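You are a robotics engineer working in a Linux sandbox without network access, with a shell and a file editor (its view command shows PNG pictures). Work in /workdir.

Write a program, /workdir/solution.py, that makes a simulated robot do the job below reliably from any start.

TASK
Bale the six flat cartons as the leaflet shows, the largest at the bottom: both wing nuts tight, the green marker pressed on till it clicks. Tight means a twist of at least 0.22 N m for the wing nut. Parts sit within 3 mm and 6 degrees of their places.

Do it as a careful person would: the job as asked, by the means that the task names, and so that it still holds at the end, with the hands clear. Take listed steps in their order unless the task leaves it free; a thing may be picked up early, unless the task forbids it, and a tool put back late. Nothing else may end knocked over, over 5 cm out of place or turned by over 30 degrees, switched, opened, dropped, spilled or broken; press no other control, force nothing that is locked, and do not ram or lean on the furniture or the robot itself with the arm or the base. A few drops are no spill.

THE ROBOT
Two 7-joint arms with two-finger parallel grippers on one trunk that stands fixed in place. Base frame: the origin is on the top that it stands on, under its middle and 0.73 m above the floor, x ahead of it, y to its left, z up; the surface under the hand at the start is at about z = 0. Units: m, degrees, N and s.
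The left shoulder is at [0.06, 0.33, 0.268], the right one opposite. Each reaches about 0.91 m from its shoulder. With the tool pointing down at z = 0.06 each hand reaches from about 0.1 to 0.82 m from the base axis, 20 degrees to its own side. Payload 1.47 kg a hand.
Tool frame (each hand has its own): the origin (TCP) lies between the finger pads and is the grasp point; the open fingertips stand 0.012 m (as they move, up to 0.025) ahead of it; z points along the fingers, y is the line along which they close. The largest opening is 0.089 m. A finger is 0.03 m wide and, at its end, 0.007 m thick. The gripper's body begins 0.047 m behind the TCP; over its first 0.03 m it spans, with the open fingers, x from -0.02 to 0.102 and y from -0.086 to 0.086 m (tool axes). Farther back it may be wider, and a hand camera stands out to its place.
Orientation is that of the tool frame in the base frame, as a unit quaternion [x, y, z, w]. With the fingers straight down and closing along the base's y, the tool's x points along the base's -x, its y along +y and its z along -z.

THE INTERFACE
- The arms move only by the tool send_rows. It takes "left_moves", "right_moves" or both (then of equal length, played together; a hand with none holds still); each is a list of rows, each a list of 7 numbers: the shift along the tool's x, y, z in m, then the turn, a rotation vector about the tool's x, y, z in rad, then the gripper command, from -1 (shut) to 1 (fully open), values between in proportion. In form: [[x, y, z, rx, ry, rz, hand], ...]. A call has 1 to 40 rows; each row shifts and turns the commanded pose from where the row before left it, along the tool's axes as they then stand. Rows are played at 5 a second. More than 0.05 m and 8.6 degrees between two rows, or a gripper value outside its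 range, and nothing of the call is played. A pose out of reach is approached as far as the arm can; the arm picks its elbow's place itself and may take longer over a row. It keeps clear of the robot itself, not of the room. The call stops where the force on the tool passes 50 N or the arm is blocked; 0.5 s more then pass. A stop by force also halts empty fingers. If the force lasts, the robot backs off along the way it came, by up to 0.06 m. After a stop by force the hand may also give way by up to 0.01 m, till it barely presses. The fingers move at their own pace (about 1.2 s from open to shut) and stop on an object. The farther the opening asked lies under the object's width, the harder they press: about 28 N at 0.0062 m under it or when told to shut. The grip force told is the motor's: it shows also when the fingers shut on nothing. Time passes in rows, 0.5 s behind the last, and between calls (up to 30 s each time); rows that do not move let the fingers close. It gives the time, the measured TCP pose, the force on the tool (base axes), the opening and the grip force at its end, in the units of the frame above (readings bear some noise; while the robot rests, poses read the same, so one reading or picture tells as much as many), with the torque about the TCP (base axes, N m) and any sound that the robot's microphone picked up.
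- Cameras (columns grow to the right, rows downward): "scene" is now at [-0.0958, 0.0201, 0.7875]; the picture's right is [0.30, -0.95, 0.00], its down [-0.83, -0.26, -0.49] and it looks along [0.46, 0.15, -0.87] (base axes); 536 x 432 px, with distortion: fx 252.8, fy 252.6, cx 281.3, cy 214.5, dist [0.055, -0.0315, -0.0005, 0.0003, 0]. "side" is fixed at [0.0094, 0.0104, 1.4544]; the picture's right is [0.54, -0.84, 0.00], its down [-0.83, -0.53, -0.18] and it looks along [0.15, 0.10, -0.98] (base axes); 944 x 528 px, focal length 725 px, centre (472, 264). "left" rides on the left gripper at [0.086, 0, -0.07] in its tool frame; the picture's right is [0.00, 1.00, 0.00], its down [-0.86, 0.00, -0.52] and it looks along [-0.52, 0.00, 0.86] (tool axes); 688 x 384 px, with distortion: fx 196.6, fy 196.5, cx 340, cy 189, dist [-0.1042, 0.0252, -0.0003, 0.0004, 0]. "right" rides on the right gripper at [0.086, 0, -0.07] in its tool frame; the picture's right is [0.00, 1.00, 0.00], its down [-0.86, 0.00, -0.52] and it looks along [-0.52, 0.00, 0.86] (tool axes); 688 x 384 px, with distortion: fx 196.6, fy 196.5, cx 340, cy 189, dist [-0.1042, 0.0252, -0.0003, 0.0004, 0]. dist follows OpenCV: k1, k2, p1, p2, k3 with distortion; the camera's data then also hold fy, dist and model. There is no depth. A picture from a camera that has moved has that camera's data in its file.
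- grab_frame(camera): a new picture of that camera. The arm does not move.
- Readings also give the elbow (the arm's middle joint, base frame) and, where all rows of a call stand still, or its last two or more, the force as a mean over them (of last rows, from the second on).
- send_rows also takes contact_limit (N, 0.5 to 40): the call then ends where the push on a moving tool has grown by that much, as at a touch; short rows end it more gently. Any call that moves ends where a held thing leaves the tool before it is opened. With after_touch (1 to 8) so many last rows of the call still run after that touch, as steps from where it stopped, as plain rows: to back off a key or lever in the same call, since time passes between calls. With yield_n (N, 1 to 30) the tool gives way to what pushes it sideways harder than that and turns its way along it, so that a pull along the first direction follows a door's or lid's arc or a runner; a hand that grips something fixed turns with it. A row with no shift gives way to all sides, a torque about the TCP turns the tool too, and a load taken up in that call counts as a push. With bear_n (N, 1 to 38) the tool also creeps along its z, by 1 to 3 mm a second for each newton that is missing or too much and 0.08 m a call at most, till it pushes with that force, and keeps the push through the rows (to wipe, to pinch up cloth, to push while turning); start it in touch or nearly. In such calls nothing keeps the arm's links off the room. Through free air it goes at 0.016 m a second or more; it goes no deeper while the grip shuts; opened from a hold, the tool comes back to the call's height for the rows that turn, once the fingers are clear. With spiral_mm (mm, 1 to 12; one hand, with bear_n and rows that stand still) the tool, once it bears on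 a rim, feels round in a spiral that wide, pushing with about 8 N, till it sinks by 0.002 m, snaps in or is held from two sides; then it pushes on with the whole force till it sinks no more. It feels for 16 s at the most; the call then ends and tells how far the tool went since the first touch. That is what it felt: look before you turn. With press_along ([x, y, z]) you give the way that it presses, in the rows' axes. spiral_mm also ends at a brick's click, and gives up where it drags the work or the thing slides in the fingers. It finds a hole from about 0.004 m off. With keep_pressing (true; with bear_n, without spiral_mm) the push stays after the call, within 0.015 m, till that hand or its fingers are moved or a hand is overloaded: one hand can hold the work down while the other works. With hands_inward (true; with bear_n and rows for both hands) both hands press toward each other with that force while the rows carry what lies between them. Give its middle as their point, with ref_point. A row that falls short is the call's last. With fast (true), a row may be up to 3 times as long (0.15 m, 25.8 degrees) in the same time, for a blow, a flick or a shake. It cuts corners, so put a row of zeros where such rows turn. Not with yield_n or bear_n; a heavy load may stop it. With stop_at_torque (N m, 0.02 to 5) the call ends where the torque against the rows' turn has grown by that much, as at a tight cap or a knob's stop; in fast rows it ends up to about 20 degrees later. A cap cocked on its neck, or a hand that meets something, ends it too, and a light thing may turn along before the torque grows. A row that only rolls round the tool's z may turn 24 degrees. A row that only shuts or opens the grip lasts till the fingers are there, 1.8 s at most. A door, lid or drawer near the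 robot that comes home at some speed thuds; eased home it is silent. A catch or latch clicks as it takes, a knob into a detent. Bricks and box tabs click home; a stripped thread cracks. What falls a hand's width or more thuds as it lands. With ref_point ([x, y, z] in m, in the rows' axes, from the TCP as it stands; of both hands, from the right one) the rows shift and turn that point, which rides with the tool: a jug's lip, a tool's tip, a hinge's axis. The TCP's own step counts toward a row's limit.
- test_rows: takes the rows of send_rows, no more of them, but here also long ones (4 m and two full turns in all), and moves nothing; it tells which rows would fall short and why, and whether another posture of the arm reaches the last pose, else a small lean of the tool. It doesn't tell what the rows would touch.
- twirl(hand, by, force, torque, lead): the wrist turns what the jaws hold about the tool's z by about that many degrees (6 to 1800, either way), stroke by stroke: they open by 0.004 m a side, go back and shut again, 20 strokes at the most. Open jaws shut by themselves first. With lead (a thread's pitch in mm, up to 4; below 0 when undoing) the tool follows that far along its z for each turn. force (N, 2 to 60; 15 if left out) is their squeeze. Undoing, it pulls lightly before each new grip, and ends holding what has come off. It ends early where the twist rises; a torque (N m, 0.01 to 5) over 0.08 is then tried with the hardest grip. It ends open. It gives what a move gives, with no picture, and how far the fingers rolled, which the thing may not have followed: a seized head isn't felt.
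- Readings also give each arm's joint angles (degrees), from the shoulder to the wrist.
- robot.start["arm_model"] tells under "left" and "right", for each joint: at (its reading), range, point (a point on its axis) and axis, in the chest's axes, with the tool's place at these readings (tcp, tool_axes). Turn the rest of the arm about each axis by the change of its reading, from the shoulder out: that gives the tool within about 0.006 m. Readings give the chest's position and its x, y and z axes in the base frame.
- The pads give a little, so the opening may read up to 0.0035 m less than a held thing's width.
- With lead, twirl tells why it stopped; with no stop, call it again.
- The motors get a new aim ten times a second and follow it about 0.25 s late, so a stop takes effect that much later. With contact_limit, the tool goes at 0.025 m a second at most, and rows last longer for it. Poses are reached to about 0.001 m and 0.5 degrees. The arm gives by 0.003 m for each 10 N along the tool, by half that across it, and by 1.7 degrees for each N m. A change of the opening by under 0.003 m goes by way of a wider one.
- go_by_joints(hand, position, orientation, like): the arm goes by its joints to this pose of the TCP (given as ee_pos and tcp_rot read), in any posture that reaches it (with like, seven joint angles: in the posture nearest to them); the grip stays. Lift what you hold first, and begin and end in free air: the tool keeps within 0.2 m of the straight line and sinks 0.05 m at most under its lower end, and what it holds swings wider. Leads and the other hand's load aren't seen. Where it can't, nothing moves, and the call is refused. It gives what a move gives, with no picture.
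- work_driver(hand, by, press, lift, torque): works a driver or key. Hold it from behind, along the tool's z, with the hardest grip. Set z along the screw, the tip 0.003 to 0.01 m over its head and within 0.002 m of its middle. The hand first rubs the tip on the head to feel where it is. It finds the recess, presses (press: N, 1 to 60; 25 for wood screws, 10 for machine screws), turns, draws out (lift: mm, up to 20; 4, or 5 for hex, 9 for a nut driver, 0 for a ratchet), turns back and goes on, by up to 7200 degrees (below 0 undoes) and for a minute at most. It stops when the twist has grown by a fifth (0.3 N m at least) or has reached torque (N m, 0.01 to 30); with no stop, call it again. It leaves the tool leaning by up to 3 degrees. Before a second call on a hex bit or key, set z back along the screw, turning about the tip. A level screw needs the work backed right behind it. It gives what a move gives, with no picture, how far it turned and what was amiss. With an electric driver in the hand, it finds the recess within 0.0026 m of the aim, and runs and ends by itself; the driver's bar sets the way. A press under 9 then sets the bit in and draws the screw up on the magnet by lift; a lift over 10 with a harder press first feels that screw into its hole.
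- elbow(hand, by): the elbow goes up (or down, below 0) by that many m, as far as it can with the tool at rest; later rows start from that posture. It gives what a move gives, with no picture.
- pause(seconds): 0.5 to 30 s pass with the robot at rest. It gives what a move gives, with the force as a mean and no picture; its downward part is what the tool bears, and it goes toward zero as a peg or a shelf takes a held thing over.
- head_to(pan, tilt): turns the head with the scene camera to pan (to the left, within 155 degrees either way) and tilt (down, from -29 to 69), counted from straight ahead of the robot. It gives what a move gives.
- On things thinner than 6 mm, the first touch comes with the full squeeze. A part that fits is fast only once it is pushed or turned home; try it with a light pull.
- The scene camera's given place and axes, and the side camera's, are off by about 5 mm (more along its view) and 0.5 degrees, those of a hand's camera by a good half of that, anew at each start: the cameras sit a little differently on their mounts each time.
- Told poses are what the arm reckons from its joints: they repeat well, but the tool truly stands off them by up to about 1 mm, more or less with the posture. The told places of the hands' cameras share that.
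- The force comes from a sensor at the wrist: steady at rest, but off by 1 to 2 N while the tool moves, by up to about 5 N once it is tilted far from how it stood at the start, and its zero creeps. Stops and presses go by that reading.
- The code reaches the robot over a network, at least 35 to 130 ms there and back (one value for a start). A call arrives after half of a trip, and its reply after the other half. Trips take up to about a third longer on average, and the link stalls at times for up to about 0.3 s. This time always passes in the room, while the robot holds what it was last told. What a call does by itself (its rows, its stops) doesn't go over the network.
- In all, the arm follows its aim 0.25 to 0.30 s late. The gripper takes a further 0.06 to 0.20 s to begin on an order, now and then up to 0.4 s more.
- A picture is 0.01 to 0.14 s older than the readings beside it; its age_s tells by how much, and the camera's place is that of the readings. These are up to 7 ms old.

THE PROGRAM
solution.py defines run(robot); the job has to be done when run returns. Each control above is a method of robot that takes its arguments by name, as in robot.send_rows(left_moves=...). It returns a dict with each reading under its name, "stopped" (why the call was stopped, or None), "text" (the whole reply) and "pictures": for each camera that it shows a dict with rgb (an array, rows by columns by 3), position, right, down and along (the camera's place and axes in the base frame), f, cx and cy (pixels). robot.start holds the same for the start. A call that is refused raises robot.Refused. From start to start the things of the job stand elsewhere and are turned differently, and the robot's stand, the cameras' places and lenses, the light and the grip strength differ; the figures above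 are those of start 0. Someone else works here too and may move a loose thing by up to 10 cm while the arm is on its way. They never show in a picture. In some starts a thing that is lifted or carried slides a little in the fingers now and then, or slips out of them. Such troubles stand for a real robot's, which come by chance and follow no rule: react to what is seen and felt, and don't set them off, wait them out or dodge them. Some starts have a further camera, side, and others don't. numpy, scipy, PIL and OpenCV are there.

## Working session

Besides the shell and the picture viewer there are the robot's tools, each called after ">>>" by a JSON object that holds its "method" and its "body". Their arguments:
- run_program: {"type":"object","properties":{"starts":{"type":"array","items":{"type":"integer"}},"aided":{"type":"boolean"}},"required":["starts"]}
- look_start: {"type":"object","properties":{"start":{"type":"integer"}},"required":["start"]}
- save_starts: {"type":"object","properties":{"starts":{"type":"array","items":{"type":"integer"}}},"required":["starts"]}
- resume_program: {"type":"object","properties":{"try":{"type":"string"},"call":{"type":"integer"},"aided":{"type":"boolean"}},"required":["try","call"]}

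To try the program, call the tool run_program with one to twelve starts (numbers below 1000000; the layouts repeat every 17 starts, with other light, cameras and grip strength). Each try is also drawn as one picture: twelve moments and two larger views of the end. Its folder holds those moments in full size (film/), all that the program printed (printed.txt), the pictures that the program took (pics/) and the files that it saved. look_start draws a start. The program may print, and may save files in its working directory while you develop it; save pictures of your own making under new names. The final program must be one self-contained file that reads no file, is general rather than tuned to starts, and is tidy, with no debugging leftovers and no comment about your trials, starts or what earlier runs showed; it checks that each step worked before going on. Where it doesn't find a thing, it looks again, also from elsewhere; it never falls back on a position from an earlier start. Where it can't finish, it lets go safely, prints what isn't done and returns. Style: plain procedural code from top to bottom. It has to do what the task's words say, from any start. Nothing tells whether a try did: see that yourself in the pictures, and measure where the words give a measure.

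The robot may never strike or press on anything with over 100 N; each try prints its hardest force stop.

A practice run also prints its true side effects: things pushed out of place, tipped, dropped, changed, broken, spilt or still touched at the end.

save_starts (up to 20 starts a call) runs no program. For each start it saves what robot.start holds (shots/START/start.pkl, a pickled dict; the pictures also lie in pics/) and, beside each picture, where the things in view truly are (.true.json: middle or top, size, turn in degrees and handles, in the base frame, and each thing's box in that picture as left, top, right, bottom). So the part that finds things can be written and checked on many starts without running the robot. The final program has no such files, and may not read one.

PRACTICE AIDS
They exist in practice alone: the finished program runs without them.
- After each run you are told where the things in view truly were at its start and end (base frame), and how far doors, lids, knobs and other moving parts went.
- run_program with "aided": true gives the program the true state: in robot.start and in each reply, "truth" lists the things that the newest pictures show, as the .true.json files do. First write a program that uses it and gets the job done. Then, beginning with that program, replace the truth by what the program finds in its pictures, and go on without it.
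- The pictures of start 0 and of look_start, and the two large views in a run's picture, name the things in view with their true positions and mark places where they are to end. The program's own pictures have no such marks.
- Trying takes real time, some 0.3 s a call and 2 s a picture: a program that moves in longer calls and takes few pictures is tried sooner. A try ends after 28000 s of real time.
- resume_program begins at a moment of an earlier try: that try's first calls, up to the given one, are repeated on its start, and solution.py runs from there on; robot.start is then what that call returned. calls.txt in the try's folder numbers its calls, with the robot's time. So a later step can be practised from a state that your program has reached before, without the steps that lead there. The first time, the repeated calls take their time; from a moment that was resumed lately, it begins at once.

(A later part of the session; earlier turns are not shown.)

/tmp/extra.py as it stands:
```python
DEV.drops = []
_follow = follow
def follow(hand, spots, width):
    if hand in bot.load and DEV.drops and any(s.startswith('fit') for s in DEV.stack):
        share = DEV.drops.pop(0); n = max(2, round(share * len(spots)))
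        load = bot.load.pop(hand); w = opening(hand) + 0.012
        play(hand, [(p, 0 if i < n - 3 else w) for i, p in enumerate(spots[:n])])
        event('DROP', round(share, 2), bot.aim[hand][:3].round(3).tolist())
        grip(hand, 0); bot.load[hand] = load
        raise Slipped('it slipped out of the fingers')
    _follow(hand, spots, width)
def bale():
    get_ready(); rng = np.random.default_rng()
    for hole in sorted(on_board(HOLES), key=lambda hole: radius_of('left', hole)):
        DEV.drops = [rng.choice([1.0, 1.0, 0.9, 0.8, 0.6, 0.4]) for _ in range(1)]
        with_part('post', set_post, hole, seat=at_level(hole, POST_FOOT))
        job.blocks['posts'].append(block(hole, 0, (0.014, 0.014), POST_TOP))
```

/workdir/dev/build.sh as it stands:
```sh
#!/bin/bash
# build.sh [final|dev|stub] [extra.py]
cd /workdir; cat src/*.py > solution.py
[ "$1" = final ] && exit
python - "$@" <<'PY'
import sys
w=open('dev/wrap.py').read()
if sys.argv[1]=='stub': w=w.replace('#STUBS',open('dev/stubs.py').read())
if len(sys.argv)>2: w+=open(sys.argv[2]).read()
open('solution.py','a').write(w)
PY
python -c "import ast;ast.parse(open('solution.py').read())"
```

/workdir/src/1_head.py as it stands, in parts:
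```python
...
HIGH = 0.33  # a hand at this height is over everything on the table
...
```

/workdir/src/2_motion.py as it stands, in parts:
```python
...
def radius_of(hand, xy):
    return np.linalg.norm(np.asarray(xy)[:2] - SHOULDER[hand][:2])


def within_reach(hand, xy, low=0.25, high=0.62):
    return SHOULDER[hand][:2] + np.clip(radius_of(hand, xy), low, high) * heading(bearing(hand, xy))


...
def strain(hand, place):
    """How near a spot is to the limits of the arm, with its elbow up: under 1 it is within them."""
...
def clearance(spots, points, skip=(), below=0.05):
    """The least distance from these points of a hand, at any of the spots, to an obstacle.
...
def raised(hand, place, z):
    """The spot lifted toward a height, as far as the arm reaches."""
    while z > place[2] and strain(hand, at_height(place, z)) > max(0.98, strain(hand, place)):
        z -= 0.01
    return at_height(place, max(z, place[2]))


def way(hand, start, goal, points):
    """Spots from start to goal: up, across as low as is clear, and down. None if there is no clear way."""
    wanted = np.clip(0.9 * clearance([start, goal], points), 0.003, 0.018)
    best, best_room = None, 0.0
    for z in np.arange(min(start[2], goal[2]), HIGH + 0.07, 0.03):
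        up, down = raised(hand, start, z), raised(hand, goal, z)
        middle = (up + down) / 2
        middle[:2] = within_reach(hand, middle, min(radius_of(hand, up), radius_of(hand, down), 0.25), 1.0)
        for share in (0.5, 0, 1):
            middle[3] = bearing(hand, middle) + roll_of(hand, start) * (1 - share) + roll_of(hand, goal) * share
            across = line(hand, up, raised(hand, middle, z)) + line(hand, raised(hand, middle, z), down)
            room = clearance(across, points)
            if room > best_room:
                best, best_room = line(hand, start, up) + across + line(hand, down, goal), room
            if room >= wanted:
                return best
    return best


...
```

```bash
cd /workdir; cat src/1_head.py; cat dev/dry.py
```

```text
"""Bale six flat cartons: posts, cartons from large to small, press bar, wing nuts, marker.

Lengths are in m, angles in degrees. A spot is a pose of a hand's TCP, written as
[x, y, z, yaw, lean about x, lean about y], with x and y turned by the yaw. With all three
angles 0 the fingers point straight down and close along the base's y.
"""
from collections import namedtuple
from contextlib import suppress
from itertools import product
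from types import SimpleNamespace

import cv2
import numpy as np
from scipy import ndimage
from scipy.optimize import least_squares
from scipy.spatial.transform import Rotation

# The parts. Places on the board are counted from its middle, with y along the studs.
BOARD_SIZE, BOARD_TOP = (0.24, 0.29), 0.020
HOLES = np.array([[0.102, 0.06], [0.102, -0.06], [-0.102, 0.06], [-0.102, -0.06]])
HOLE_RADIUS = 0.0085
STUDS, STUD_TOP = np.array([[0.0, -0.12], [0.0, 0.12]]), 0.100
POST_RADIUS, POST_FOOT, POST_TOP = 0.008, 0.003, 0.083
CARTONS = {'large': (0.18, 0.22), 'medium': (0.155, 0.19), 'small': (0.13, 0.16)}
CARTON_THICK, FLAP_TOP, CARTON_CORNER = 0.0069, 0.0045, 0.003  # the corners are cut back by that much
CARTON_END = 0.094  # from the TCP to the end of a held carton, which puts that end in the camera's view
CARTON_CREEP = 0.001  # how far a carton is dragged toward the robot as its twin is laid on it
RACK_FLOOR, RACK_TOP, HOLDER_TOP = 0.008, 0.06, 0.022
STACK_TOP = BOARD_TOP + 6 * CARTON_THICK
BAR_SIZE, BAR_THICK, PIN_TOP = (0.27, 0.032), 0.016, 0.028
BAR_TOP = STACK_TOP + BAR_THICK
HUB_RADIUS, HUB_TOP, WING_SPAN, NUT_TOP, PITCH = 0.0095, 0.012, 0.046, 0.023, 0.00125
WING = ((0.009, 0.004), (0.020, 0.010), (0.023, 0.020), (0.016, 0.023), (0.009, 0.012))  # its corners, out and up
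THREAD_START = BAR_TOP + 0.008  # a nut's underside where its thread catches
NUT_GRASP, SWING = 0.028, 0.062  # the TCP's height over a nut's underside, and the opening that clears its wings
MARKER_RADIUS, MARKER_TOP = 0.014, 0.018
LEAFLET_WIDTH, LEAFLET_LEAN, LEAFLET_DEPTH, LEAFLET_TOP = 0.42, 0.17, 0.193, 0.265
BENCH_BEHIND = 0.42  # from the board's middle to the back of the bench that it is screwed to
# Length, width, foot and top of each thing as it waits on the table; of a leaflet, its lowest strip.
SIZES = {'board': (*BOARD_SIZE, 0, BOARD_TOP), 'leaflet': (0.04, LEAFLET_WIDTH, 0, 0.005),
         'post': (2 * POST_RADIUS, 2 * POST_RADIUS, POST_FOOT, POST_TOP), 'bar': (*BAR_SIZE, 0, BAR_THICK),
         'nut': (WING_SPAN, 2 * HUB_RADIUS, 0, NUT_TOP), 'marker': (2 * MARKER_RADIUS, 2 * MARKER_RADIUS, 0, MARKER_TOP),
         **{kind: (long, CARTON_THICK, RACK_FLOOR, RACK_FLOOR + short) for kind, (short, long) in CARTONS.items()}}
# Where a carton on the pile is measured and pushed: an edge's outward normal, and the place along that edge.
EDGES = (((1, 0), 0.0), ((0, 1), 0.045), ((0, 1), -0.045))
NAMES = {'post': 'guide post', 'bar': 'press bar', 'nut': 'wing nut', 'marker': 'marker',
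         **{kind: kind + ' carton' for kind in CARTONS}}
TIGHT = 0.5  # N m, well over the 0.22 that is asked for

# Colours, as log(red / green) and log(blue / green), less those of the table.
TINTS = {'wood': (0.14, -0.14), 'kraft': (0.18, -0.28), 'grey': (-0.06, 0.11), 'yellow': (0.17, -0.75),
         'green': (-0.58, -0.24), 'blue': (-0.43, 0.53), 'red': (0.7, -0.04)}
COLOURS = {'board': 'wood', 'leaflet': 'grey', 'post': 'yellow', 'bar': 'blue', 'nut': 'grey', 'marker': 'green',
           'large': 'kraft', 'medium': 'grey', 'small': 'red'}
# How many there are of each thing, and the least contrast of an outline that counts as one.
WANTED = {'board': (1, 0.2), 'leaflet': (2, 0.12), 'post': (4, 0.22), 'bar': (1, 0.28), 'nut': (2, 0.2), 'marker': (1, 0.35),
          'large': (2, 0.1), 'medium': (2, 0.1), 'small': (2, 0.1)}
SHOWN = 0.25  # the least share of a fallen part's outline that has to show in its colour
TOPPLE = {'post': 4, 'bar': 10, 'nut': 36, 'marker': 42}  # the tilt from which a part still drops onto its underside
LEVELS = ('table', 'board', 'holder', 'pile', 'bar', ('bar', 0))  # the obstacles that a fallen part can lie on
TRIES = 10  # to get a fallen part to stand
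CELL = 0.002  # the spacing of the places that are searched

# The robot.
HANDS, OTHER = ('right', 'left'), {'right': 'left', 'left': 'right'}
SHOULDER = {'left': np.array([0.06, 0.33, 0.268]), 'right': np.array([0.06, -0.33, 0.268])}
PARK = {'left': np.array([0.24, 0.57]), 'right': np.array([0.24, -0.57])}
DOWN = np.diag([-1.0, 1.0, -1.0])
OPEN, FINGER_THICK = 0.0888, 0.0065
HIGH = 0.33  # a hand at this height is over everything on the table

# What is known of the robot. By hand: its commanded spot and opening, points on what it holds (in the tool's frame),
# the error of its readings, and its camera's errors of mounting, place and colour.
bot = SimpleNamespace(robot=None, reading=None, busy=None, sounds=[],
                      aim={}, width={}, load={}, offset={}, mount={}, skew={}, cast={})
# What is known of the job: the board's place, the obstacles by name, and by kind the places and numbers of the waiting parts.
job = SimpleNamespace(board=None, blocks={}, loose={}, left={}, tight=False)

# A way to do something: the hand, the spots it goes through, its opening, the obstacles it means to touch,
# and what else speaks against it.
Option = namedtuple('Option', 'hand spots width skip cost', defaults=[(), 0.0])
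# A way to pinch a fallen part: the line along which the fingers close, the part's width there, the offset from its middle,
# the leans of the hand, and how far the fingertips may go below that point.
Pinch = namedtuple('Pinch', 'closing width offset leans bites', defaults=[(0, -15, 15, -30, 30), (0.011, 0.005)])


class Trouble(Exception):
    """A step did not work out."""


class Slipped(Trouble):
    """What the hand carried has left the fingers."""


# offline planning check: perfect kinematics, no physics
import glob,json,sys,pickle,traceback
src=''.join(open(f).read() for f in sorted(glob.glob('/workdir/src/*.py'))); exec(src)
np.set_printoptions(precision=3,suppress=True,linewidth=200)
def layout(s):
    ts={}
    for f in glob.glob(f'/workdir/shots/{s}/pics/*.true.json'):
        d=json.load(open(f)); d=d['things'] if isinstance(d,dict) else d
        for t in d: ts[(t['name'],tuple(t.get('centre',[])))]=t
    return list(ts.values())
TNAMES = {'post': 'guide post', 'bar': 'press bar', 'nut': 'wing nut', 'marker': 'bale marker', 'large': 'large flat', 'medium': 'medium flat', 'small': 'small flat', 'leaflet': 'leaflet'}
def T(kind): return [t for t in TR if TNAMES[kind] in t['name']]
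def tplace(t): return np.array([*t['centre'][:2], t['yaw']])
LOG=[]; W={'left':0,'right':0}
def play(hand,path,**o):
    if not path: return
    st=max(strain(hand,p) for p,w in path)
    if st>1.02: LOG.append(f'STRAIN {st:.2f} {hand} {[f.name for f in traceback.extract_stack()[-5:-1]]}')
    bot.aim[hand]=path[-1][0].copy(); bot.width[hand]=path[-1][1]; N[0]+=len(path)
def measured(hand): return bot.aim[hand].copy()
def opening(hand): return max(bot.width[hand],0.0)
def holds(h,k): return True
def look(hand): return SimpleNamespace(hand=hand,place=measured(hand))
def feel(hand,goal,force,step=0.004):
    move(hand,goal); return traceback.extract_stack()[-2].name=='calibrate'
def raise_elbow(hand,goal): bot.aim[hand]=goal
def fit_mount(*a): return BOARD()
def balance(v): pass
def in_reach(*a): return True
def BOARD(): return np.r_[np.mean([t['centre'][:2] for t in T('post')],0)+[.07,.285],0]
def locate(kind,view,place): return place
def held(*a): return 0
SL=[0]
def slid_aside(h):
    SL[0]+=1
    return 0.01*(SL[0]%3==1)
CNT=[0]
def off_centre(*a):
    CNT[0]+=1
    return np.ones(3)*[0,.004,-.004][CNT[0]%3]
def half_turn(nut,**o): move(nut.hand,nut.start,0.062); nut.start[2]=BAR_TOP+NUT_GRASP; return True
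def press(hand,f,**o): bot.sounds.append('snap')
def find(views,kind,around=None):
    B=BOARD()
    if kind=='board': return [B]
    if kind=='leaflet':
        t=(T('leaflet') or [dict(centre=[0.6,0.33],yaw=-90)])[0]
        return [np.r_[np.array(t['centre'][:2])-0.0765*heading(t['yaw']+90),t['yaw']+90],B+[.225,-.78,0]]
    if kind in CARTONS: return [B+[0,y,0] for y in dict(small=(.206,.274),medium=(.24,.342),large=(.304,.372))[kind]]
    return [tplace(t)*[1,1,kind not in('post','marker')] for t in T(kind)]
_ap=approach
def approach(options):
    r=_ap(options); room=clearance(r.spots,hand_points(r.hand,r.width),r.skip); fr=traceback.extract_stack()
    st=max(strain(r[0],p) for p in r[1])
    if room<0.005 or r[1][0][5] or st>.93: LOG.append(f'{fr[-3].name}/{fr[-2].name} {r[0]} {r[1][-1]} room {room:.4f} strain {st:.2f}')
    return r
def search(kind): raise ValueError(sys.exc_info()[1])
def free_hands(): raise ValueError(repr(sys.exc_info()[1])+str([f.name for f in traceback.extract_tb(sys.exc_info()[2])]))
def settle(views,kind,place,*a,**k): return place,1.0
def grip(hand,w): bot.width[hand]=w
class R:
    Refused=KeyError
if __name__=='__main__':
  for s in map(int,sys.argv[1:]) if len(sys.argv)>1 else range(17):
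    TR=layout(s); job.blocks.clear(); bot.load.clear(); job.loose.clear(); bot.busy=None; job.board=None; LOG.clear(); N=[0]; CNT[0]=0
    bot.reading={h+k:v for h in HANDS for k,v in (('_elbow',[0,0,1]),('_joint angles',[0]*7))}
    for h in HANDS: bot.aim[h]=spot(PARK[h],HIGH,0); bot.width[h]=OPEN
    R.start=bot.reading
    try: run(R); res='ok'
    except Exception as e: res=repr(e)+str([f.name for f in traceback.extract_tb(e.__traceback__)][2:])
    print(s,res,N); 
    for l in dict.fromkeys(LOG): print('    ',l)
```

```bash
cd /workdir; python - <<'E'
p='src/2_motion.py'; s=open(p).read()
old=s[s.index('def way(hand'):s.index('        for share in (0.5, 0, 1):')]
new='''def way(hand, start, goal, points):
    """Spots from start to goal: up, across as low as is clear, and down. None if there is no clear way.

    An arm that is too far out to rise over things goes by a spot nearer to its shoulder.
    """
    wanted = np.clip(0.9 * clearance([start, goal], points), 0.003, 0.018)
    best, best_room = None, 0.0
    farther = max((start, goal), key=lambda place: radius_of(hand, place))
    for detour, z in product((False, True), np.arange(min(start[2], goal[2]), HIGH + 0.07, 0.03)):
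        if detour and best_room > 0.003:
            break
        up, down = raised(hand, start, z), raised(hand, goal, z)
        middle = (up + down) / 2
        middle[:2] = within_reach(hand, middle, min(radius_of(hand, up), radius_of(hand, down), 0.25), 1.0)
        if detour:
            middle[:2] = within_reach(hand, farther, 0.25, 0.42)
'''
s=s.replace(old,new); open(p,'w').write(s)
E
sed -i 's/^def locate(kind,view,place): return place/def locate(kind,view,place,**k): return place/' dev/dry.py
head -6 dev/t31.py > dev/t32.py; cat >> dev/t32.py <<'E'
w=way('left',s,g,P); print(len(w), clearance(w,P), max(strain('left',p) for p in w))
E
timeout 200 python dev/t32.py; timeout 300 python dev/dry.py 3 6 | grep -E "^[0-9]|Stopped|STRAIN|Error"; awk 'length>130' src/*.py
```

```text
3 ok [2737]
6 ok [2694]
Traceback (most recent call last):
  File "/workdir/dev/t32.py", line 7, in <module>
    w=way('left',s,g,P); print(len(w), clearance(w,P), max(strain('left',p) for p in w))
                     ^
NameError: name 'P' is not defined
```

```bash
cd /workdir; cat src/4_steps.py
```

```text
# ---------------------------------------------------------------- getting to know the table

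def remember(kind, places):
    """Note where the loose things of a kind lie; they are obstacles too."""
    job.loose[kind] = list(places)
    for index in range(WANTED[kind][0]):
        job.blocks[kind, index] = [block(place, place[2], SIZES[kind][:2], SIZES[kind][3]) for place in places[index:index + 1]]


def fix_board(board):
    job.board = np.asarray(board, float)
    job.blocks['board'] = [block(board, board[2], BOARD_SIZE, BOARD_TOP)]
    job.blocks['studs'] = [block(xy, 0, (0.008, 0.008), STUD_TOP) for xy in on_board(STUDS)]
    job.blocks['wall'] = [block(on_board([BENCH_BEHIND + 0.1, 0]), board[2], (0.2, 3), 1.0)]


def views_from(hand, yaw, stations):
    use(hand)
    views = []
    for xy in stations:
        travel(hand, spot(within_reach(hand, xy, low=0.22), HIGH, yaw), OPEN)
        views.append(look(hand))
    return views


def table_views(shift):
    """Pictures of the whole table from high up."""
    return (views_from('right', -90, grid([0.35], [-0.27, -0.07, 0.13])[0] + shift)
            + views_from('left', 90, grid([0.35], [0.22, 0.44])[0] + shift))


def rack_views(shift):
    """Pictures along the cartons that stand to the left of the board, if any are still there."""
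    if not any(job.left[kind] for kind in CARTONS):
        return []
    return views_from('left', 180, on_board(grid([-0.03], [0.37, 0.29, 0.21])[0]) + shift / 4)


def find_cartons(views):
    """The places of the waiting cartons, by kind. They stand side by side, so their middles are put on one line."""
    found = {kind: find(views, kind, on_board([0, 0.3]))[:job.left[kind]] for kind in CARTONS if job.left[kind]}
    along = np.r_[heading(job.board[2]), 0]
    middles = [place @ along for places in found.values() for place in places]
    return {kind: [place + (np.median(middles) - place @ along) * along for place in found[kind]] for kind in found}


def take_stock(table, rack):
    """Find the leaflets and every part that is still to be fitted."""
    leaflets = find(table, 'leaflet')
    if leaflets:
        job.blocks['leaflet'] = [
            block(place[:2] + (LEAFLET_DEPTH + share * LEAFLET_LEAN - SIZES['leaflet'][0]) / 2 * heading(place[2]), place[2],
                  (LEAFLET_DEPTH - share * LEAFLET_LEAN, LEAFLET_WIDTH), (share + 1 / 6) * LEAFLET_TOP)
            for place in leaflets for share in np.arange(6) / 6]
    cartons = find_cartons(rack)
    for kind, count in job.left.items():
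        remember(kind, [] if count == 0 else cartons[kind] if kind in CARTONS else find(table, kind)[:count])
        stand, size, top = ('rack', (0.11, 0.036), RACK_TOP) if kind in CARTONS else ('holder', (0.044, 0.044), HOLDER_TOP)
        if count == WANTED[kind][0] and kind in ('post', *CARTONS):
            job.blocks[stand] += [block(place, place[2], size, top) for place in job.loose[kind]]


def calibrate(hand, views):
    """Learn from the board how this hand's camera is mounted. Returns the board's place, as this hand sees it."""
    use(hand)
    touch = spot(within_reach(hand, job.board, high=0.7), BOARD_TOP + tip_reach(0), bearing(hand, job.board) + 180)
    travel(hand, raised(hand, touch, HIGH), 0)
    move(hand, shifted(touch, [0, 0, 0.012]))
    if not feel(hand, shifted(touch, [0, 0, -0.012]), 3, step=0.0015):
        raise Trouble('the board is not where it was seen')
    bot.offset[hand] = np.array([0, 0, measured(hand)[2] - touch[2]])
    bot.aim[hand] = measured(hand)
    views = [view for view in views if view.hand == hand]
    for wrist, aside in ((45, (0, 0.04)), (135, (-0.04, 0)), (225, (0, -0.04)), (315, (0.02, 0))):
        xy = within_reach(hand, job.board[:2] + aside, high=0.66)
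        rise(hand, 0.17)
        travel(hand, spot(xy, 0.17, bearing(hand, xy) + wrist), OPEN)
        views.append(look(hand))
    move(hand, raised(hand, bot.aim[hand], HIGH))
    return fit_mount(hand, views)


SHIFTS = np.array([[0, 0], [0.12, 0.06], [-0.07, -0.08]])


def get_ready():
    """Find the board, calibrate both hands on it and find the parts."""
    for hand in HANDS:
        raise_elbow(hand, spot(PARK[hand], HIGH, bearing(hand, PARK[hand]) + 180))
    table = []
    for shift in SHIFTS:
        table += table_views(shift)
        balance(table)
        boards = find(table, 'board')
        if boards:
            break
    else:
        raise Trouble('the board was not found')
    fix_board(boards[0])
    rack = rack_views(SHIFTS[0])
    boards = {hand: calibrate(hand, table + rack) for hand in HANDS[::-1]}
    fix_board(np.mean(list(boards.values()), 0))
    for hand in HANDS:
        bot.skew[hand][:2] = boards[hand][:2] - job.board[:2]
    take_stock(table, rack)
    if 'leaflet' not in job.blocks or any(len(job.loose[kind]) < count for kind, count in job.left.items()):
        take_stock(table + table_views(SHIFTS[1]), rack + rack_views(SHIFTS[1]))


def search(kind):
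    """Look the table over anew, and from elsewhere too while a thing of this kind is missing."""
    table, rack = [], []
    for shift in SHIFTS:
        table += table_views(shift)
        rack += rack_views(shift)
        take_stock(table, rack)
        if len(job.loose[kind]) == job.left[kind]:
            return
        job.blocks['bare'] = []


# ---------------------------------------------------------------- taking and fitting parts

EVERY_WAY = range(0, 360, 15)
LEANS = ((0, 0.0), (20, 0.003), (-20, 0.003))


def upright_spot(kind, xy, level, yaw):
    """The spot from which the hand holds a carton that stands upright on a level."""
    short, long = CARTONS[kind]
    return spot(xy[:2] + (CARTON_END - long / 2) * heading(yaw), level + short - 0.001, yaw)


def grasps(kind, place):
    """The ways to take a thing, as (spot, opening, cost)."""
    both_ways = (place[2], place[2] + 180)
    if kind in CARTONS:
        return [(upright_spot(kind, place, RACK_FLOOR, yaw), 0.024, 0.0) for yaw in both_ways]
    if kind == 'bar':  # off its middle, so that the camera sees a hole; next to the board, with one finger hugging it
        return [(spot(place[:2] + turned([-off, aside], yaw), 0.028, yaw), width, cost + off)
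                for yaw in both_ways for off in (0.02, 0.032)
                for width, aside, cost in ((0.05, 0, 0), (0.041, 0, 0.03), (0.041, 0.002, 0.14), (0.041, -0.002, 0.14))]
    z, width, yaws = {'post': (0.060, 0.032, EVERY_WAY), 'marker': (0.029, 0.042, EVERY_WAY),
                      'nut': (NUT_GRASP, 0.036, np.add.outer(both_ways, (0, -18, 18)).ravel())}[kind]
    return [(spot(place, z + higher, yaw, (0, lean)), width, 0.02 * abs(lean)) for yaw in yaws for lean, higher in LEANS]


def holds(hand, kind):
    return -0.004 < opening(hand) - SIZES[kind][1] < 0.003


def taking_options(kind, index, place, failed=()):
    """The ways to take a thing with either hand; grasps like those that have failed cost more."""
    skip = [(kind, index)] + [(other, slot) for other in CARTONS for slot in (0, 1) if kind in CARTONS]
    options = []
    for grasp, width, cost in grasps(kind, place):
        cost += 0.3 * sum(np.all(np.abs(wrap(grasp - other)) < [0.0015] * 3 + [10] * 3) for other in failed)
        options += [Option(hand, [shifted(grasp, [0, 0, 0.07]), grasp], width, skip, cost) for hand in HANDS]
    return options


def take(kind, goals):
    """Pick up a waiting thing with a hand that also reaches one of the goals. Returns the hand and the grasp's height."""
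    reaches = {(hand, lean): any(strain(hand, shifted(goal, [0, 0, 0, 0, 0, lean])) < 0.97 for goal in goals)
               for hand in HANDS for lean, _ in LEANS}
    failed, searches = [], 0
    for _ in range(7):
        if not job.loose[kind] or searches > 2:
            break
        hand, (hover, grasp), width, ((_, index), *_), _ = approach([
            option for index, place in enumerate(job.loose[kind]) for option in taking_options(kind, index, place, failed)
            if reaches[option.hand, option.spots[0][5]]])
        others = list(job.loose[kind])
        place = others.pop(index)
        seen = locate(kind, look(hand), place, strict=searches == 0)
        if seen is None:
            job.blocks['bare'].append(block(place, 0, (0.002, 0.002), 0))
            failed.append(grasp)
            search(kind)
            searches += 1
            continue
        remember(kind, [seen] + others)
        turn = wrap(seen[2] - place[2], 180)
        if np.linalg.norm(seen[:2] - place[:2]) > 0.006 or abs(turn) > 5:
            continue
        grasp = spot(seen[:2] + turned(grasp[:2] - place[:2], turn), grasp[2], grasp[3] + turn, grasp[4:])
        move(hand, shifted(grasp, [0, 0, 0.045]))
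        if not feel(hand, grasp, 5):
            height = measured(hand)[2]
            grip(hand, 0)
            if holds(hand, kind):
                remember(kind, others)
                sagged = np.subtract(SIZES[kind], (0, 0, 0.012, 0))
                bot.load[hand] = (body(sagged, seen) - grasp[:3]) @ axes_of(grasp)
                return hand, height
        failed.append(grasp)
        grip(hand, width)
        rise(hand, hover[2])
    raise Trouble(f'the {NAMES[kind]} could not be picked up')


def let_go(hand):
    bot.load.clear()
    grip(hand, opening(hand) + 0.018)
    rise(hand, bot.aim[hand][2] + 0.05)


def fit(hand, kind, target, yaws, drop, rim, seat):
    """Carry the held part over its target and lower it past the rim to the seat.

    drop is how far the part's underside is below the TCP.
    """
    lean = bot.aim[hand][4:]
    overs = [spot(target, rim + drop + 0.025, yaw, lean) for yaw in yaws]
    over = approach([Option(hand, [over], opening(hand)) for over in overs]).spots[0]
    middle = held(kind, look(hand), drop)
    for count, nudge in enumerate(np.array([[0, 0], [0, 0], [3, 0], [-3, 0], [0, 3], [0, -3], [6, 0], [-6, 0]]) / 1000):
        goal = spot(target + turned(nudge - [middle, 0], over[3]), rim + drop, over[3], lean)
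        halfway = goal[2] - (rim - seat) / 2
        move(hand, shifted(goal, [0, 0, 0.008]))
        feel(hand, at_height(goal, seat + drop - 0.006), 3)
        if measured(hand)[2] > goal[2] - 0.002 and count == 0:
            drop, before = max(drop, measured(hand)[2] - rim), middle
            middle = held(kind, look(hand), drop)
            if abs(middle - before) > 0.0015:
                rise(hand, rim + drop + 0.008)
                continue
        if measured(hand)[2] > seat + drop + 0.003:
            press(hand, 8, spiral_mm=4)
        if measured(hand)[2] < halfway:
            return
        rise(hand, rim + drop + 0.008)
        middle = held(kind, look(hand), drop)
    raise Trouble(f'the {NAMES[kind]} does not go on')


def set_post(hole):
    hand, height = take('post', [spot(hole, 0.11, yaw) for yaw in EVERY_WAY])
    rise(hand, height + 0.04, step=0.015)
    fit(hand, 'post', hole, EVERY_WAY, height - POST_FOOT, BOARD_TOP, POST_FOOT)
    let_go(hand)
    seen = locate('post', look(hand), np.r_[hole, 0], strict=False)
    if seen is None or np.linalg.norm(seen[:2] - hole) > 0.005:
        raise Trouble('the post does not stand in its hole')


def laying(kind, level, yaw, share):
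    """The hand's spot and opening while a carton's far edge sinks on the lower finger, from share 0 to share 1."""
    short, long = CARTONS[kind]
    slope, pitch = 50 + (np.degrees(np.arcsin(0.023 / short)) - 50) * share, 50 + 13 * share ** 1.5
    width, bite = CARTON_THICK + (0.085 - CARTON_THICK) * min(1, 1.15 * share), 0.026 - 0.006 * share
    ahead = (0.005 if kind == 'large' else 0.015) - 0.005 * share  # its near edge slips back by about that much
    out, up = (short * heading(slope) + width / 2 * heading(pitch + 90) + (tip_reach(width) - bite) * heading(pitch))
    xy = on_board([ahead - short / 2 + out, 0]) + (CARTON_END - long / 2) * heading(yaw)
    return spot(xy, level + up, yaw, (90 - pitch) * heading(job.board[2] + 90 - yaw)), width


def land(hand, place):
    """Set the held carton on its edge so gently that the pile stays put. Returns by how much it touched early."""
    backward = -axes_of(place)[:, 2]
    travel(hand, shifted(place, 0.035 * backward + [0, 0, 0.08]))
    move(hand, shifted(place, 0.035 * backward))
    before = np.inf
    while True:
        feel(hand, shifted(place, 0.0007 * backward), 1.2, step=0.001)
        early = (measured(hand) - place)[:3] @ backward
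        if early < 0.003 or early > before - 0.002:  # so light a touch counts only when it is felt twice
            return early
        before = early
        move(hand, shifted(bot.aim[hand], 0.003 * backward))


def take_anew(hand, kind, level, yaw):
    """Let a carton that has slid in the fingers settle upright on the pile, and grip it in the right place."""
    place = upright_spot(kind, on_board([0.045, 0]), level, yaw)
    land(hand, place)
    for _ in range(5):
        grip(hand, CARTON_THICK + 0.005)
        move(hand, place, step=0.004)
        grip(hand, 0)
        aside = slid_aside(hand)
        if abs(aside) < 0.002:
            return
        place = shifted(place, np.clip(aside, -0.012, 0.012) * axes_of(place)[:, 0])


def lay_carton(kind, level):
    """Stand a carton on the pile by its near edge and lower its far edge on the opening fingers."""
    stands = [laying(kind, level, job.board[2] + side, 0)[0] for side in (90, -90)]
    hand, height = take(kind, stands)
    stand = min(stands, key=lambda place: strain(hand, place))
    rise(hand, height + 0.06, step=0.02)
    for attempt in range(4):
        if land(hand, stand) < 0.003 + 0.002 * attempt and (attempt > 1 or abs(slid_aside(hand)) < 0.004):
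            break
        take_anew(hand, kind, level, stand[3])
    else:
        raise Trouble(f'a {NAMES[kind]} keeps sliding in the fingers')
    bot.load.clear()
    grip(hand, CARTON_THICK + 0.005)
    play(hand, [laying(kind, level, stand[3], share) for share in np.arange(1, 17) / 16], contact_limit=8)
    move(hand, shifted(bot.aim[hand], -0.035 * axes_of(bot.aim[hand])[:, 2]), step=0.005)
    rise(hand, 0.15)


def pushing_spots(xy, level, outward):
    """The spots where the shut fingers, just over a level, touch a side that faces outward."""
    spots, outward = [], np.r_[outward, 0]
    for yaw in yaw_of(outward) + np.array([90, -90]):
        for lean in ((0, 0), (20, 0), (-20, 0), (0, 20), (0, -20)):
            _, across, along = axes_of(spot(xy, 0, yaw, lean)).T
            corner = at_level(xy, level + 0.002 + 0.015 * heading(abs(lean[1]))[1])
            corner += 0.003 * max(along @ outward, 0) * (outward + [0, 0, 1])  # leaning over it, they meet its upper edge
            tcp = corner - tip_reach(0) * along + FINGER_THICK * np.sign(across @ outward) * across
            spots.append(spot(tcp, tcp[2], yaw, lean))
    return spots


def push_edge(kind, level, side, along, further):
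    """Push a carton's edge in to its line with the shut fingers; side is the edge's outward normal on the board."""
    edge = on_board(side * (np.array(CARTONS[kind]) / 2 - further) + along * np.abs(side[::-1]))
    outward = turned(side, job.board[2])
    hand, (_, outer, inner) = approach([
        Option(hand, [shifted(inner, [*0.02 * outward, 0.016]), shifted(inner, 0.02 * outward), inner], 0, ['pile'],
               0.02 * np.hypot(*inner[4:])) for inner in pushing_spots(edge, level, outward) for hand in HANDS])[:2]
    if not feel(hand, outer, 3):
        feel(hand, inner, 5)
        move(hand, shifted(bot.aim[hand], 0.004 * outward))
    rise(hand, outer[2] + 0.03)


def view_of_pile():
    over = spot(on_board([-0.04, 0]), 0.21, job.board[2] + 180)
    return look(approach([Option(hand, [spot(within_reach(hand, over, high=0.7), 0.21, over[3])], OPEN) for hand in HANDS]).hand)


def square_carton(kind, level):
    """Push the top carton to the middle of the board, till a picture shows it there."""
    goal = np.array([CARTON_CREEP * job.left[kind], 0, 0])
    trim, pushed = -goal, np.zeros(len(EDGES), bool)
    for allowed in np.array([0, 18, 19, 20, 22, 24, 26]) / 10000:
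        off = off_centre(kind, level, view_of_pile()) - goal
        across, lengthwise = off[0], off[1:].mean()
        askew = abs(np.degrees((off[1] - off[2]) / (EDGES[1][1] - EDGES[2][1]))) > 3
        if np.hypot(across, lengthwise) < allowed and not askew:
            return
        left_over = np.array([across, lengthwise, lengthwise])
        trim += 0.5 * left_over * pushed * (np.abs(left_over) < 0.003)
        pushed = (np.abs(left_over) >= 0.4 * allowed) | [False, askew, askew]
        signs = np.copysign(1, off if askew else left_over)
        for index in np.flatnonzero(pushed):
            side, along = EDGES[index]
            push_edge(kind, level, signs[index] * np.array(side), along, signs[index] * trim[index])
    raise Trouble(f'a {NAMES[kind]} does not lie in the middle')


def set_bar():
    yaws = job.board[2] + np.array([90, -90])
    hand, drop = take('bar', [spot(job.board, 0.15, yaw) for yaw in yaws])
    rise(hand, drop + 0.03, step=0.01)
    fit(hand, 'bar', job.board[:2], yaws, drop, STUD_TOP, STACK_TOP)
    let_go(hand)
    seen, score = settle([view_of_pile()], 'bar', job.board + [0, 0, 90], 0.008, STACK_TOP)
    if score < WANTED['bar'][1] or np.linalg.norm(seen[:2] - job.board[:2]) > 0.005 or abs(seen[2] - job.board[2] - 90) > 2:
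        raise Trouble('the press bar does not lie on the studs')


def twist(hand):
    return bot.reading[hand + '_moment'][2]


def half_turn(nut, **options):
    """Take a nut by its hub and turn it down by up to half a turn. Returns True once it is tight.

    nut.start is the spot, wound back, where its wings lie between the fingers.
    """
    hand = nut.hand
    move(hand, nut.start, SWING)
    if np.linalg.norm(measured(hand)[:2] - nut.start[:2]) > 0.001:
        move(hand, nut.start)
    slack = twist(hand)
    grip(hand, 0)
    if not holds(hand, 'nut'):
        raise Trouble('the wing nut is not between the fingers')
    before, axis = measured(hand), nut.start[:2]
    if roll(hand, -min(180, roll_of(hand, nut.start) - 15), PITCH / 2, **options):
        while roll_of(hand, bot.aim[hand]) > 20 and twist(hand) - slack < TIGHT:
            roll(hand, -5, rest=4)
    else:
        axis = (before[:2] + measured(hand)[:2]) / 2  # the stud has led the hand round its own axis
    tight = twist(hand) - slack >= TIGHT
    grip(hand, SWING)
    yaw = bot.aim[hand][3] + 180 * (roll_of(hand, bot.aim[hand]) < 165)
    nut.start = spot(0.3 * nut.start[:2] + 0.7 * axis, max(nut.start[2] - PITCH / 2, BAR_TOP + NUT_GRASP), yaw)
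    return tight


def set_nut(stud):
    """Put a nut on a stud. Returns the way its wings point."""
    hand, drop = take('nut', [spot(stud, 0.15, yaw) for yaw in EVERY_WAY])
    rise(hand, drop + 0.03, step=0.015)
    fit(hand, 'nut', stud, bearing(hand, stud) + np.array([290, 260, 110, 80]), drop, STUD_TOP, THREAD_START)
    bot.load.clear()
    grip(hand, SWING)
    return bot.aim[hand][3]


def run_down(hand, stud, yaw):
    """Catch the thread of a nut that sits on a stud, and turn the nut down till it nearly meets the bar."""
    yaw += 180 * (roll_of(hand, spot(stud, 0, yaw)) < 180)
    nut = SimpleNamespace(hand=hand, start=spot(stud, THREAD_START + NUT_GRASP, yaw))
    for _ in range(2):
        half_turn(nut, bear_n=4)
    while nut.start[2] > BAR_TOP + NUT_GRASP + 0.002 and not half_turn(nut, stop_at_torque=TIGHT / 2):
        pass
    if nut.start[2] > BAR_TOP + NUT_GRASP + 0.004:
        raise Trouble('a wing nut binds before it is down')
    rise(hand, 0.16)
    return nut


def tighten(nut):
    use(nut.hand)
    travel(nut.hand, at_height(nut.start, 0.15), SWING)
    if not any(half_turn(nut, stop_at_torque=TIGHT / 2) for _ in range(20)):
        raise Trouble('a wing nut does not get tight')
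    rise(nut.hand, 0.16)


def clicked():
    return any('snap' in sound or 'click' in sound for sound in bot.sounds)


def set_marker():
    hand, drop = take('marker', [spot(job.board, 0.15, yaw) for yaw in EVERY_WAY])
    rise(hand, drop + 0.03, step=0.015)
    bot.sounds.clear()
    fit(hand, 'marker', job.board[:2], EVERY_WAY, drop, STACK_TOP + PIN_TOP, BAR_TOP)
    for force in (8, 12, 16):
        if not clicked():
            press(hand, force)
    let_go(hand)
    if not clicked():
        raise Trouble('the marker did not click')
```

```bash
cd /workdir; head -7 dev/t31.py > dev/t32.py; cat >> dev/t32.py <<'E'
w=way('left',s,g,P); print(len(w), clearance(w,P), max(strain('left',p) for p in w))
E
timeout 200 python dev/t32.py; bash dev/build.sh final; python -c "import ast;ast.parse(open('solution.py').read())"; wc -l solution.py; python -m pyflakes solution.py 2>&1 | head; grep -n "print(\|open(" solution.py; cp -r src old/src_050
```

```text
88 start room 0.036903467875616186 strain 0.9663986714094728 [   0.515   -0.199    0.17  -165.       0.       0.   ] True
29 0.006979166666666703 0.9663986714094728
1576 solution.py
python3.13: No module named pyflakes
1495:            print(f'Trying again: {trouble}.')
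1510:            print(f'Trying again: {trouble}.')
1565:        print('The bale is done.')
1569:        print(f'Stopped: {trouble}. Not done: {", ".join(undone)}.')
1576:        print(f'The hands stay where they are: {trouble}.')
```

```bash
cd /workdir; cat src/5_rescue.py
```

```text
# ---------------------------------------------------------------- getting a fallen part back

def close_views(kind, point):
    """Pictures of a point from three sides."""
    views = []
    for wrist in (70, 180, 290):
        places = {hand: within_reach(hand, point, high=0.66) for hand in HANDS}
        lowest = point[2] + (0.18 if kind == 'bar' else 0.115)
        options = [Option(hand, [spot(xy, lowest + higher, bearing(hand, xy) + wrist + aside)], OPEN,
                          cost=5 * higher + 0.003 * abs(aside) + 8 * np.linalg.norm(xy - point[:2]))
                   for hand, xy in places.items() for higher in (0, 0.04, 0.08, 0.13, 0.19) for aside in (0, 30, -30)]
        with suppress(Trouble):
            views.append(without_lookalikes(look(approach(options).hand), kind))
    return views


def leads(kind, hint):
    """Points where a missing part may be: the hinted one, then whatever pictures from high up suggest."""
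    if hint is not None:
        yield hint
    views = []
    for shift in SHIFTS:
        views += [without_lookalikes(view, kind) for view in table_views(shift)]
        fits = [pose_of(views[-5:], kind, point) for point in blobs(views, kind, 6)]
        yield from [middle for middle, _, share in sorted(fits, key=lambda fit: -fit[2])[:3] if share > SHOWN / 3]


def track_down(kind, hint):
    """The middle and the axes of a missing part."""
    for point in leads(kind, hint):
        views = close_views(kind, point)
        if len(views) > 1:
            middle, axes, share = pose_of(views, kind, point)
            points = points_of(kind, middle, axes)
            if share > SHOWN and -0.004 < points[:, 2].min() < ground(points[:, :2], (*LEVELS, 'rack')).max() + 0.012:
                return middle, axes
    raise Trouble(f'the {NAMES[kind]} was not found')


def pinches(kind, axes):
    """The ways to pinch a part that lies with these axes."""
    length, width, foot, top = SIZES[kind]
    lengthwise, across, up = axes.T
    if kind == 'bar':
        return [Pinch(across, width, along * lengthwise) for along in (0.02, -0.02, 0.035, -0.035)]
    level = np.r_[heading(yaw_of(up) + 90), 0]
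    if kind == 'nut':
        ways = [Pinch(across, width, -0.005 * up), Pinch(up, top - 0.001, np.zeros(3))]
        ways += [Pinch(across, 0.004, 0.005 * up + out * lengthwise, (0, -10, 10)) for out in (0.025, -0.025)]
        # On its side, it is pinched between its upper wing and its hub, over the lower wing.
        upper = level * np.sign(level @ lengthwise * lengthwise[2])
        return ways + [Pinch(level, 0.032, 0.0055 * upper, (0, -8, 8), (0.004,))] * int(abs(up[2]) < 0.4)
    sides = heading(np.arange(0, 180, 15)).T @ [level, np.cross(up, level)]
    alongs = (0.025, -0.025, 0.012, -0.012) if kind == 'post' else (0,)
    return ([Pinch(side, width, along * up) for side in sides for along in alongs]
            + [Pinch(up, top - foot, aside * level) for aside in (0, 0.012, -0.012)])


def righting(kind, load, axis, width):
    """The lean of the hand that sets a held part down most nearly upright, and the tilt that is left."""
    gripper, best = np.vstack(gripper_parts(width)), (0.0, 180.0)
    axis = axis * np.sign(axis[0] - axis[2]) if kind == 'post' else axis
    wanted = np.degrees(np.arctan2(axis[0], -axis[2]))
    for lean in sorted(np.clip([wanted, *range(-30, 71, 5)], -30, 70), key=lambda lean: abs(wrap(lean - wanted))):
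        up = axes_of(spot((0, 0), 0, 0, (0, lean)))[2]
        if (gripper @ up).min() > (load @ up).min() + (0.001 if kind == 'post' else -0.008):
            return lean, np.degrees(np.arccos(np.clip(axis @ up, -1, 1)))
    return best


def rescuing_options(kind, middle, axes, random):
    """The ways to take a part however it lies; those that can then stand it up cost least."""
    points = points_of(kind, middle, axes)
    underside = max(points[:, 2].min(), ground(middle[:2]))
    options = []
    for closing, width, offset, leans, bites in pinches(kind, axes):
        point, fingers = middle + offset, np.vstack(gripper_parts(width + 0.014)[:2])
        for across, lean, bite in product((closing, -closing), leans, bites) if abs(closing[2]) < 0.55 else []:
            angles = [yaw_of(across) - 90, np.degrees(np.arcsin(across[2])), lean]
            tool = Rotation.from_euler('ZXY', angles, degrees=True).as_matrix() @ DOWN
            grasp = spot_of(point - tool @ [-0.015 * lean / 30, 0, tip_reach(width)] - [0, 0, bite], tool)
            grasp[2] = max(grasp[2], underside + 0.0008 - (fingers @ tool[2]).min())
            depth = tip_reach(width) - (point - grasp[:3]) @ tool[:, 2]
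            _, tilt = righting(kind, (points - grasp[:3]) @ tool, axes[:, 2] @ tool, width)
            cost = (int(tilt > TOPPLE[kind]) + int(tilt > 105) + 0.005 * tilt + 0.004 * abs(lean) + 0.5 * abs(across[2])
                    + 60 * max(0.008 - depth, 0) + 0.7 * (width < 0.01) + 0.3 * random.random())
            options += [Option(hand, [shifted(grasp, [0, 0, 0.06]), grasp], min(width + 0.014, OPEN), cost=cost)
                        for hand in HANDS if depth > 0.002]
    return [option for option in options if merit(option) > -np.inf]


def set_down(hand, lean):
    """Set the held part on a free spot of the table beside the board. Returns the point where it was left."""
    cells = on_board(grid(np.arange(-0.08, 0.31, 0.03), np.arange(-0.38, -0.19, 0.03)).reshape(-1, 2))
    rooms = np.array([min(clearance([spot(xy, 0, 0)], np.zeros((1, 3)), ['table']), 0.09) for xy in cells])
    load = bot.load[hand] @ axes_of(spot((0, 0), 0, 0, lean)).T
    downs = [(spot(cells[index] - turned(load.mean(0)[:2], yaw), 0.001 - load[:, 2].min(), yaw, lean), rooms[index])
             for index in np.argsort(-rooms)[:30] for yaw in EVERY_WAY]
    _, down = approach([Option(hand, [shifted(down, [0, 0, 0.03]), down], min(opening(hand) + 0.018, OPEN), ['table'],
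                               np.linalg.norm(down[:2] - bot.aim[hand][:2]) - 10 * room) for down, room in downs]).spots
    feel(hand, shifted(down, [0, 0, -0.02]), 2)
    left_at = down[:3] + axes_of(down) @ bot.load[hand].mean(0)
    let_go(hand)
    rise(hand, 0.14)
    return left_at


def stand_up(kind, middle, axes, options):
    """Take a fallen part and set it down on the open table, as nearly upright as the hand can turn it."""
    hand, (hover, grasp), width = approach(options)[:3]
    move(hand, shifted(grasp, [0, 0, 0.035]))
    if feel(hand, grasp, 4) and measured(hand)[2] > grasp[2] + 0.003:
        raise Trouble(f'the fingers do not get down beside the {NAMES[kind]}')
    grip(hand, 0)
    if not max(width - 0.029, 0.002) < opening(hand) < width - 0.007:
        grip(hand, width)
        raise Trouble(f'the {NAMES[kind]} is not between the fingers')
    bot.load[hand] = (points_of(kind, middle, axes) - grasp[:3]) @ axes_of(grasp)
    lean, _ = righting(kind, bot.load[hand], axes[:, 2] @ axes_of(grasp), opening(hand))
    rise(hand, hover[2], step=0.01)
    return set_down(hand, (0, lean))


def push_clear(kind, middle, axes, random):
    """Push a part that the fingers cannot get round toward open space. Returns where it was left."""
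    points = points_of(kind, middle, axes)
    outline, options = at_level(points[:, :2], middle[2]) @ DOWN, []
    for way in heading(np.arange(0, 360, 20)).T:
        rooms = [min(clearance([spot(far * way, 0, 0)], outline, below=0), 0.03) for far in (0.01, 0.02, 0.03, 0.04)]
        cramp = max(0.24 - min(radius_of(hand, middle[:2] + 0.04 * way) for hand in HANDS), 0)
        for level in np.linspace(points[:, 2].min(), points[:, 2].max() - 0.005, 5) if min(rooms[1:]) > 0 else []:
            behind = middle[:2] + way * (((points - middle)[points[:, 2] > level + 0.002, :2] @ way).min() - 0.003)
            starts = [start for aside in (0, 0.011, -0.011)
                      for start in pushing_spots(behind + aside * turned(way, 90), level, -way)]
            options += [Option(hand, [shifted(start, by) for by in ([0, 0, 0.04], [0], 0.02 * way, 0.043 * way)], 0,
                               cost=0.01 * np.hypot(*start[4:]) + 40 * cramp + 30 * (level - sum(rooms)) + 0.5 * random.random())
                        for start in starts for hand in HANDS]
    hand, (_, start, _, end) = approach(options)[:2]
    if feel(hand, start, 3) and measured(hand)[2] > max(start[2] + 0.003, points[:, 2].max() + tip_reach(0) - 0.005):
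        raise Trouble(f'the fingers do not get down beside the {NAMES[kind]}')
    feel(hand, at_height(end, bot.aim[hand][2]), 6)
    left_at = middle + (bot.aim[hand] - start)[:3]
    rise(hand, 0.14)
    return left_at


def free_hands():
    """Set down what a hand still holds, and get it clear. Returns the point where a part was left, if any."""
    hand, left_at = bot.busy, None
    try:
        if hand in bot.load and opening(hand) > 0.002:
            rise(hand, bot.aim[hand][2] + 0.04, step=0.01)
            left_at = set_down(hand, bot.aim[hand][4:])
    except Trouble:
        if opening(hand) > 0.002:
            feel(hand, at_height(bot.aim[hand], 0.02), 3)
    bot.load.clear()
    grip(hand, min(opening(hand) + 0.01, OPEN))
    rise(hand, 0.16)
    return left_at


def rescue(kind, hint, seat, awkward):
    """Find a part that has gone astray and get it to stand where it can be taken like any other.

    An awkward one is moved at least once. If it turns out to stand at its seat already, returns its yaw there.
    """
    random, misses = np.random.default_rng(int(bot.reading['clock'])), 0
    for attempt in range(TRIES):
        middle, axes = track_down(kind, hint)
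        length, width, foot, top = SIZES[kind]
        upright, level = (abs(axes[2, 2]) if kind == 'post' else axes[2, 2]) > 0.985, middle[2] - (top - foot) / 2
        place = np.r_[middle[:2], yaw_of(axes[:, 0]) * (length != width)]
        if upright and seat is not None and np.linalg.norm(np.r_[middle[:2], level] - seat) < 0.005:
            return place[2]
        if upright and level < 0.007 and not awkward and max(map(merit, taking_options(kind, -1, place))) > 0:
            remember(kind, [place] + job.loose[kind])
            return None
        options = rescuing_options(kind, middle, axes, random) if misses % 3 < 2 else []
        try:
            hint = stand_up(kind, middle, axes, options) if options else push_clear(kind, middle, axes, random)
            awkward, misses = False, 0
        except Trouble as trouble:
            print(f'Trying again: {trouble}.')
            left_at, misses = free_hands(), misses + 1
            hint = None if isinstance(trouble, Slipped) else middle if left_at is None else left_at
    raise Trouble(f'the {NAMES[kind]} could not be stood up again')


# ---------------------------------------------------------------- the job

def with_part(kind, step, *arguments, seat=None):
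    """Do a step that fits one part, and do it anew if the part slips away or does not go on."""
    for attempt in range(6):
        try:
            result = step(*arguments)
            break
        except Trouble as trouble:
            print(f'Trying again: {trouble}.')
        hint, awkward = free_hands(), len(job.loose[kind]) == job.left[kind]
        if kind in CARTONS:
            search(kind)
            if len(job.loose[kind]) < job.left[kind]:
                raise Trouble(f'a {NAMES[kind]} is not in the rack')
            continue
        if awkward:
            hint = at_level(job.loose[kind][0][:2], 0.01)
            remember(kind, job.loose[kind][1:])
        result = rescue(kind, hint, seat, awkward)
        if result is not None:
            break
    else:
        raise Trouble(f'the {NAMES[kind]} could not be fitted')
    job.left[kind] -= 1
    return result


def bale():
    get_ready()
    for hole in sorted(on_board(HOLES), key=lambda hole: radius_of('left', hole)):
        with_part('post', set_post, hole, seat=at_level(hole, POST_FOOT))
        job.blocks['posts'].append(block(hole, 0, (0.014, 0.014), POST_TOP))
    for count, kind in enumerate(['large', 'large', 'medium', 'medium', 'small', 'small']):
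        level = BOARD_TOP + count * CARTON_THICK
        with_part(kind, lay_carton, kind, level)
        job.blocks['pile'].append(block(job.board, job.board[2], CARTONS[kind], level + CARTON_THICK))
        square_carton(kind, level)
    with_part('bar', set_bar, seat=at_level(job.board[:2], STACK_TOP))
    job.blocks['bar'] = [block(job.board, job.board[2] + 90, BAR_SIZE, BAR_TOP)]
    job.blocks['pin'] = [block(job.board, 0, (0.008, 0.008), STACK_TOP + PIN_TOP)]
    nuts = []
    for stud in on_board(STUDS):
        yaw = with_part('nut', set_nut, stud, seat=at_level(stud, THREAD_START))
        job.blocks['nuts'].append(block(stud, 0, (WING_SPAN, WING_SPAN), BAR_TOP + NUT_TOP + 0.004))
        nuts.append(run_down(bot.busy, stud, yaw))
    for nut in (nuts[1], nuts[0], nuts[1]):
        tighten(nut)
    job.tight = True
    with_part('marker', set_marker)


def run(robot):
    bot.robot, bot.reading, bot.busy = robot, robot.start, HANDS[0]
    for hand in HANDS:
        bot.offset[hand], bot.skew[hand], bot.mount[hand] = np.zeros(3), np.zeros(3), np.zeros(6)
        bot.aim[hand], bot.width[hand] = measured(hand), opening(hand)
    job.left = {kind: WANTED[kind][0] for kind in ('post', *CARTONS, 'bar', 'nut', 'marker')}
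    job.blocks = {name: [] for name in ('holder', 'rack', 'posts', 'pile', 'nuts', 'bare')}
    job.blocks['table'] = [block((0, 0), 0, (3, 3), 0)]
    job.blocks['robot'] = ([block(xy, 0, (0.09, 0.09), 0.3) for xy in (*SHOULDER.values(), (0, 0))]
                           + [block(xy, 0, (0.11, 0.11), 0.015) for xy in SHOULDER.values()])
    try:
        bale()
        print('The bale is done.')
    except (Trouble, robot.Refused) as trouble:
        undone = [f'fit {count} x {NAMES[kind]}' for kind, count in job.left.items() if count]
        undone += [] if job.tight else ['tighten the wing nuts']
        print(f'Stopped: {trouble}. Not done: {", ".join(undone)}.')
    try:
        if bot.load or bot.aim[bot.busy][2] < 0.15:
            free_hands()
        for hand in HANDS:
            park(hand)
    except (Trouble, robot.Refused) as trouble:
        print(f'The hands stay where they are: {trouble}.')
```

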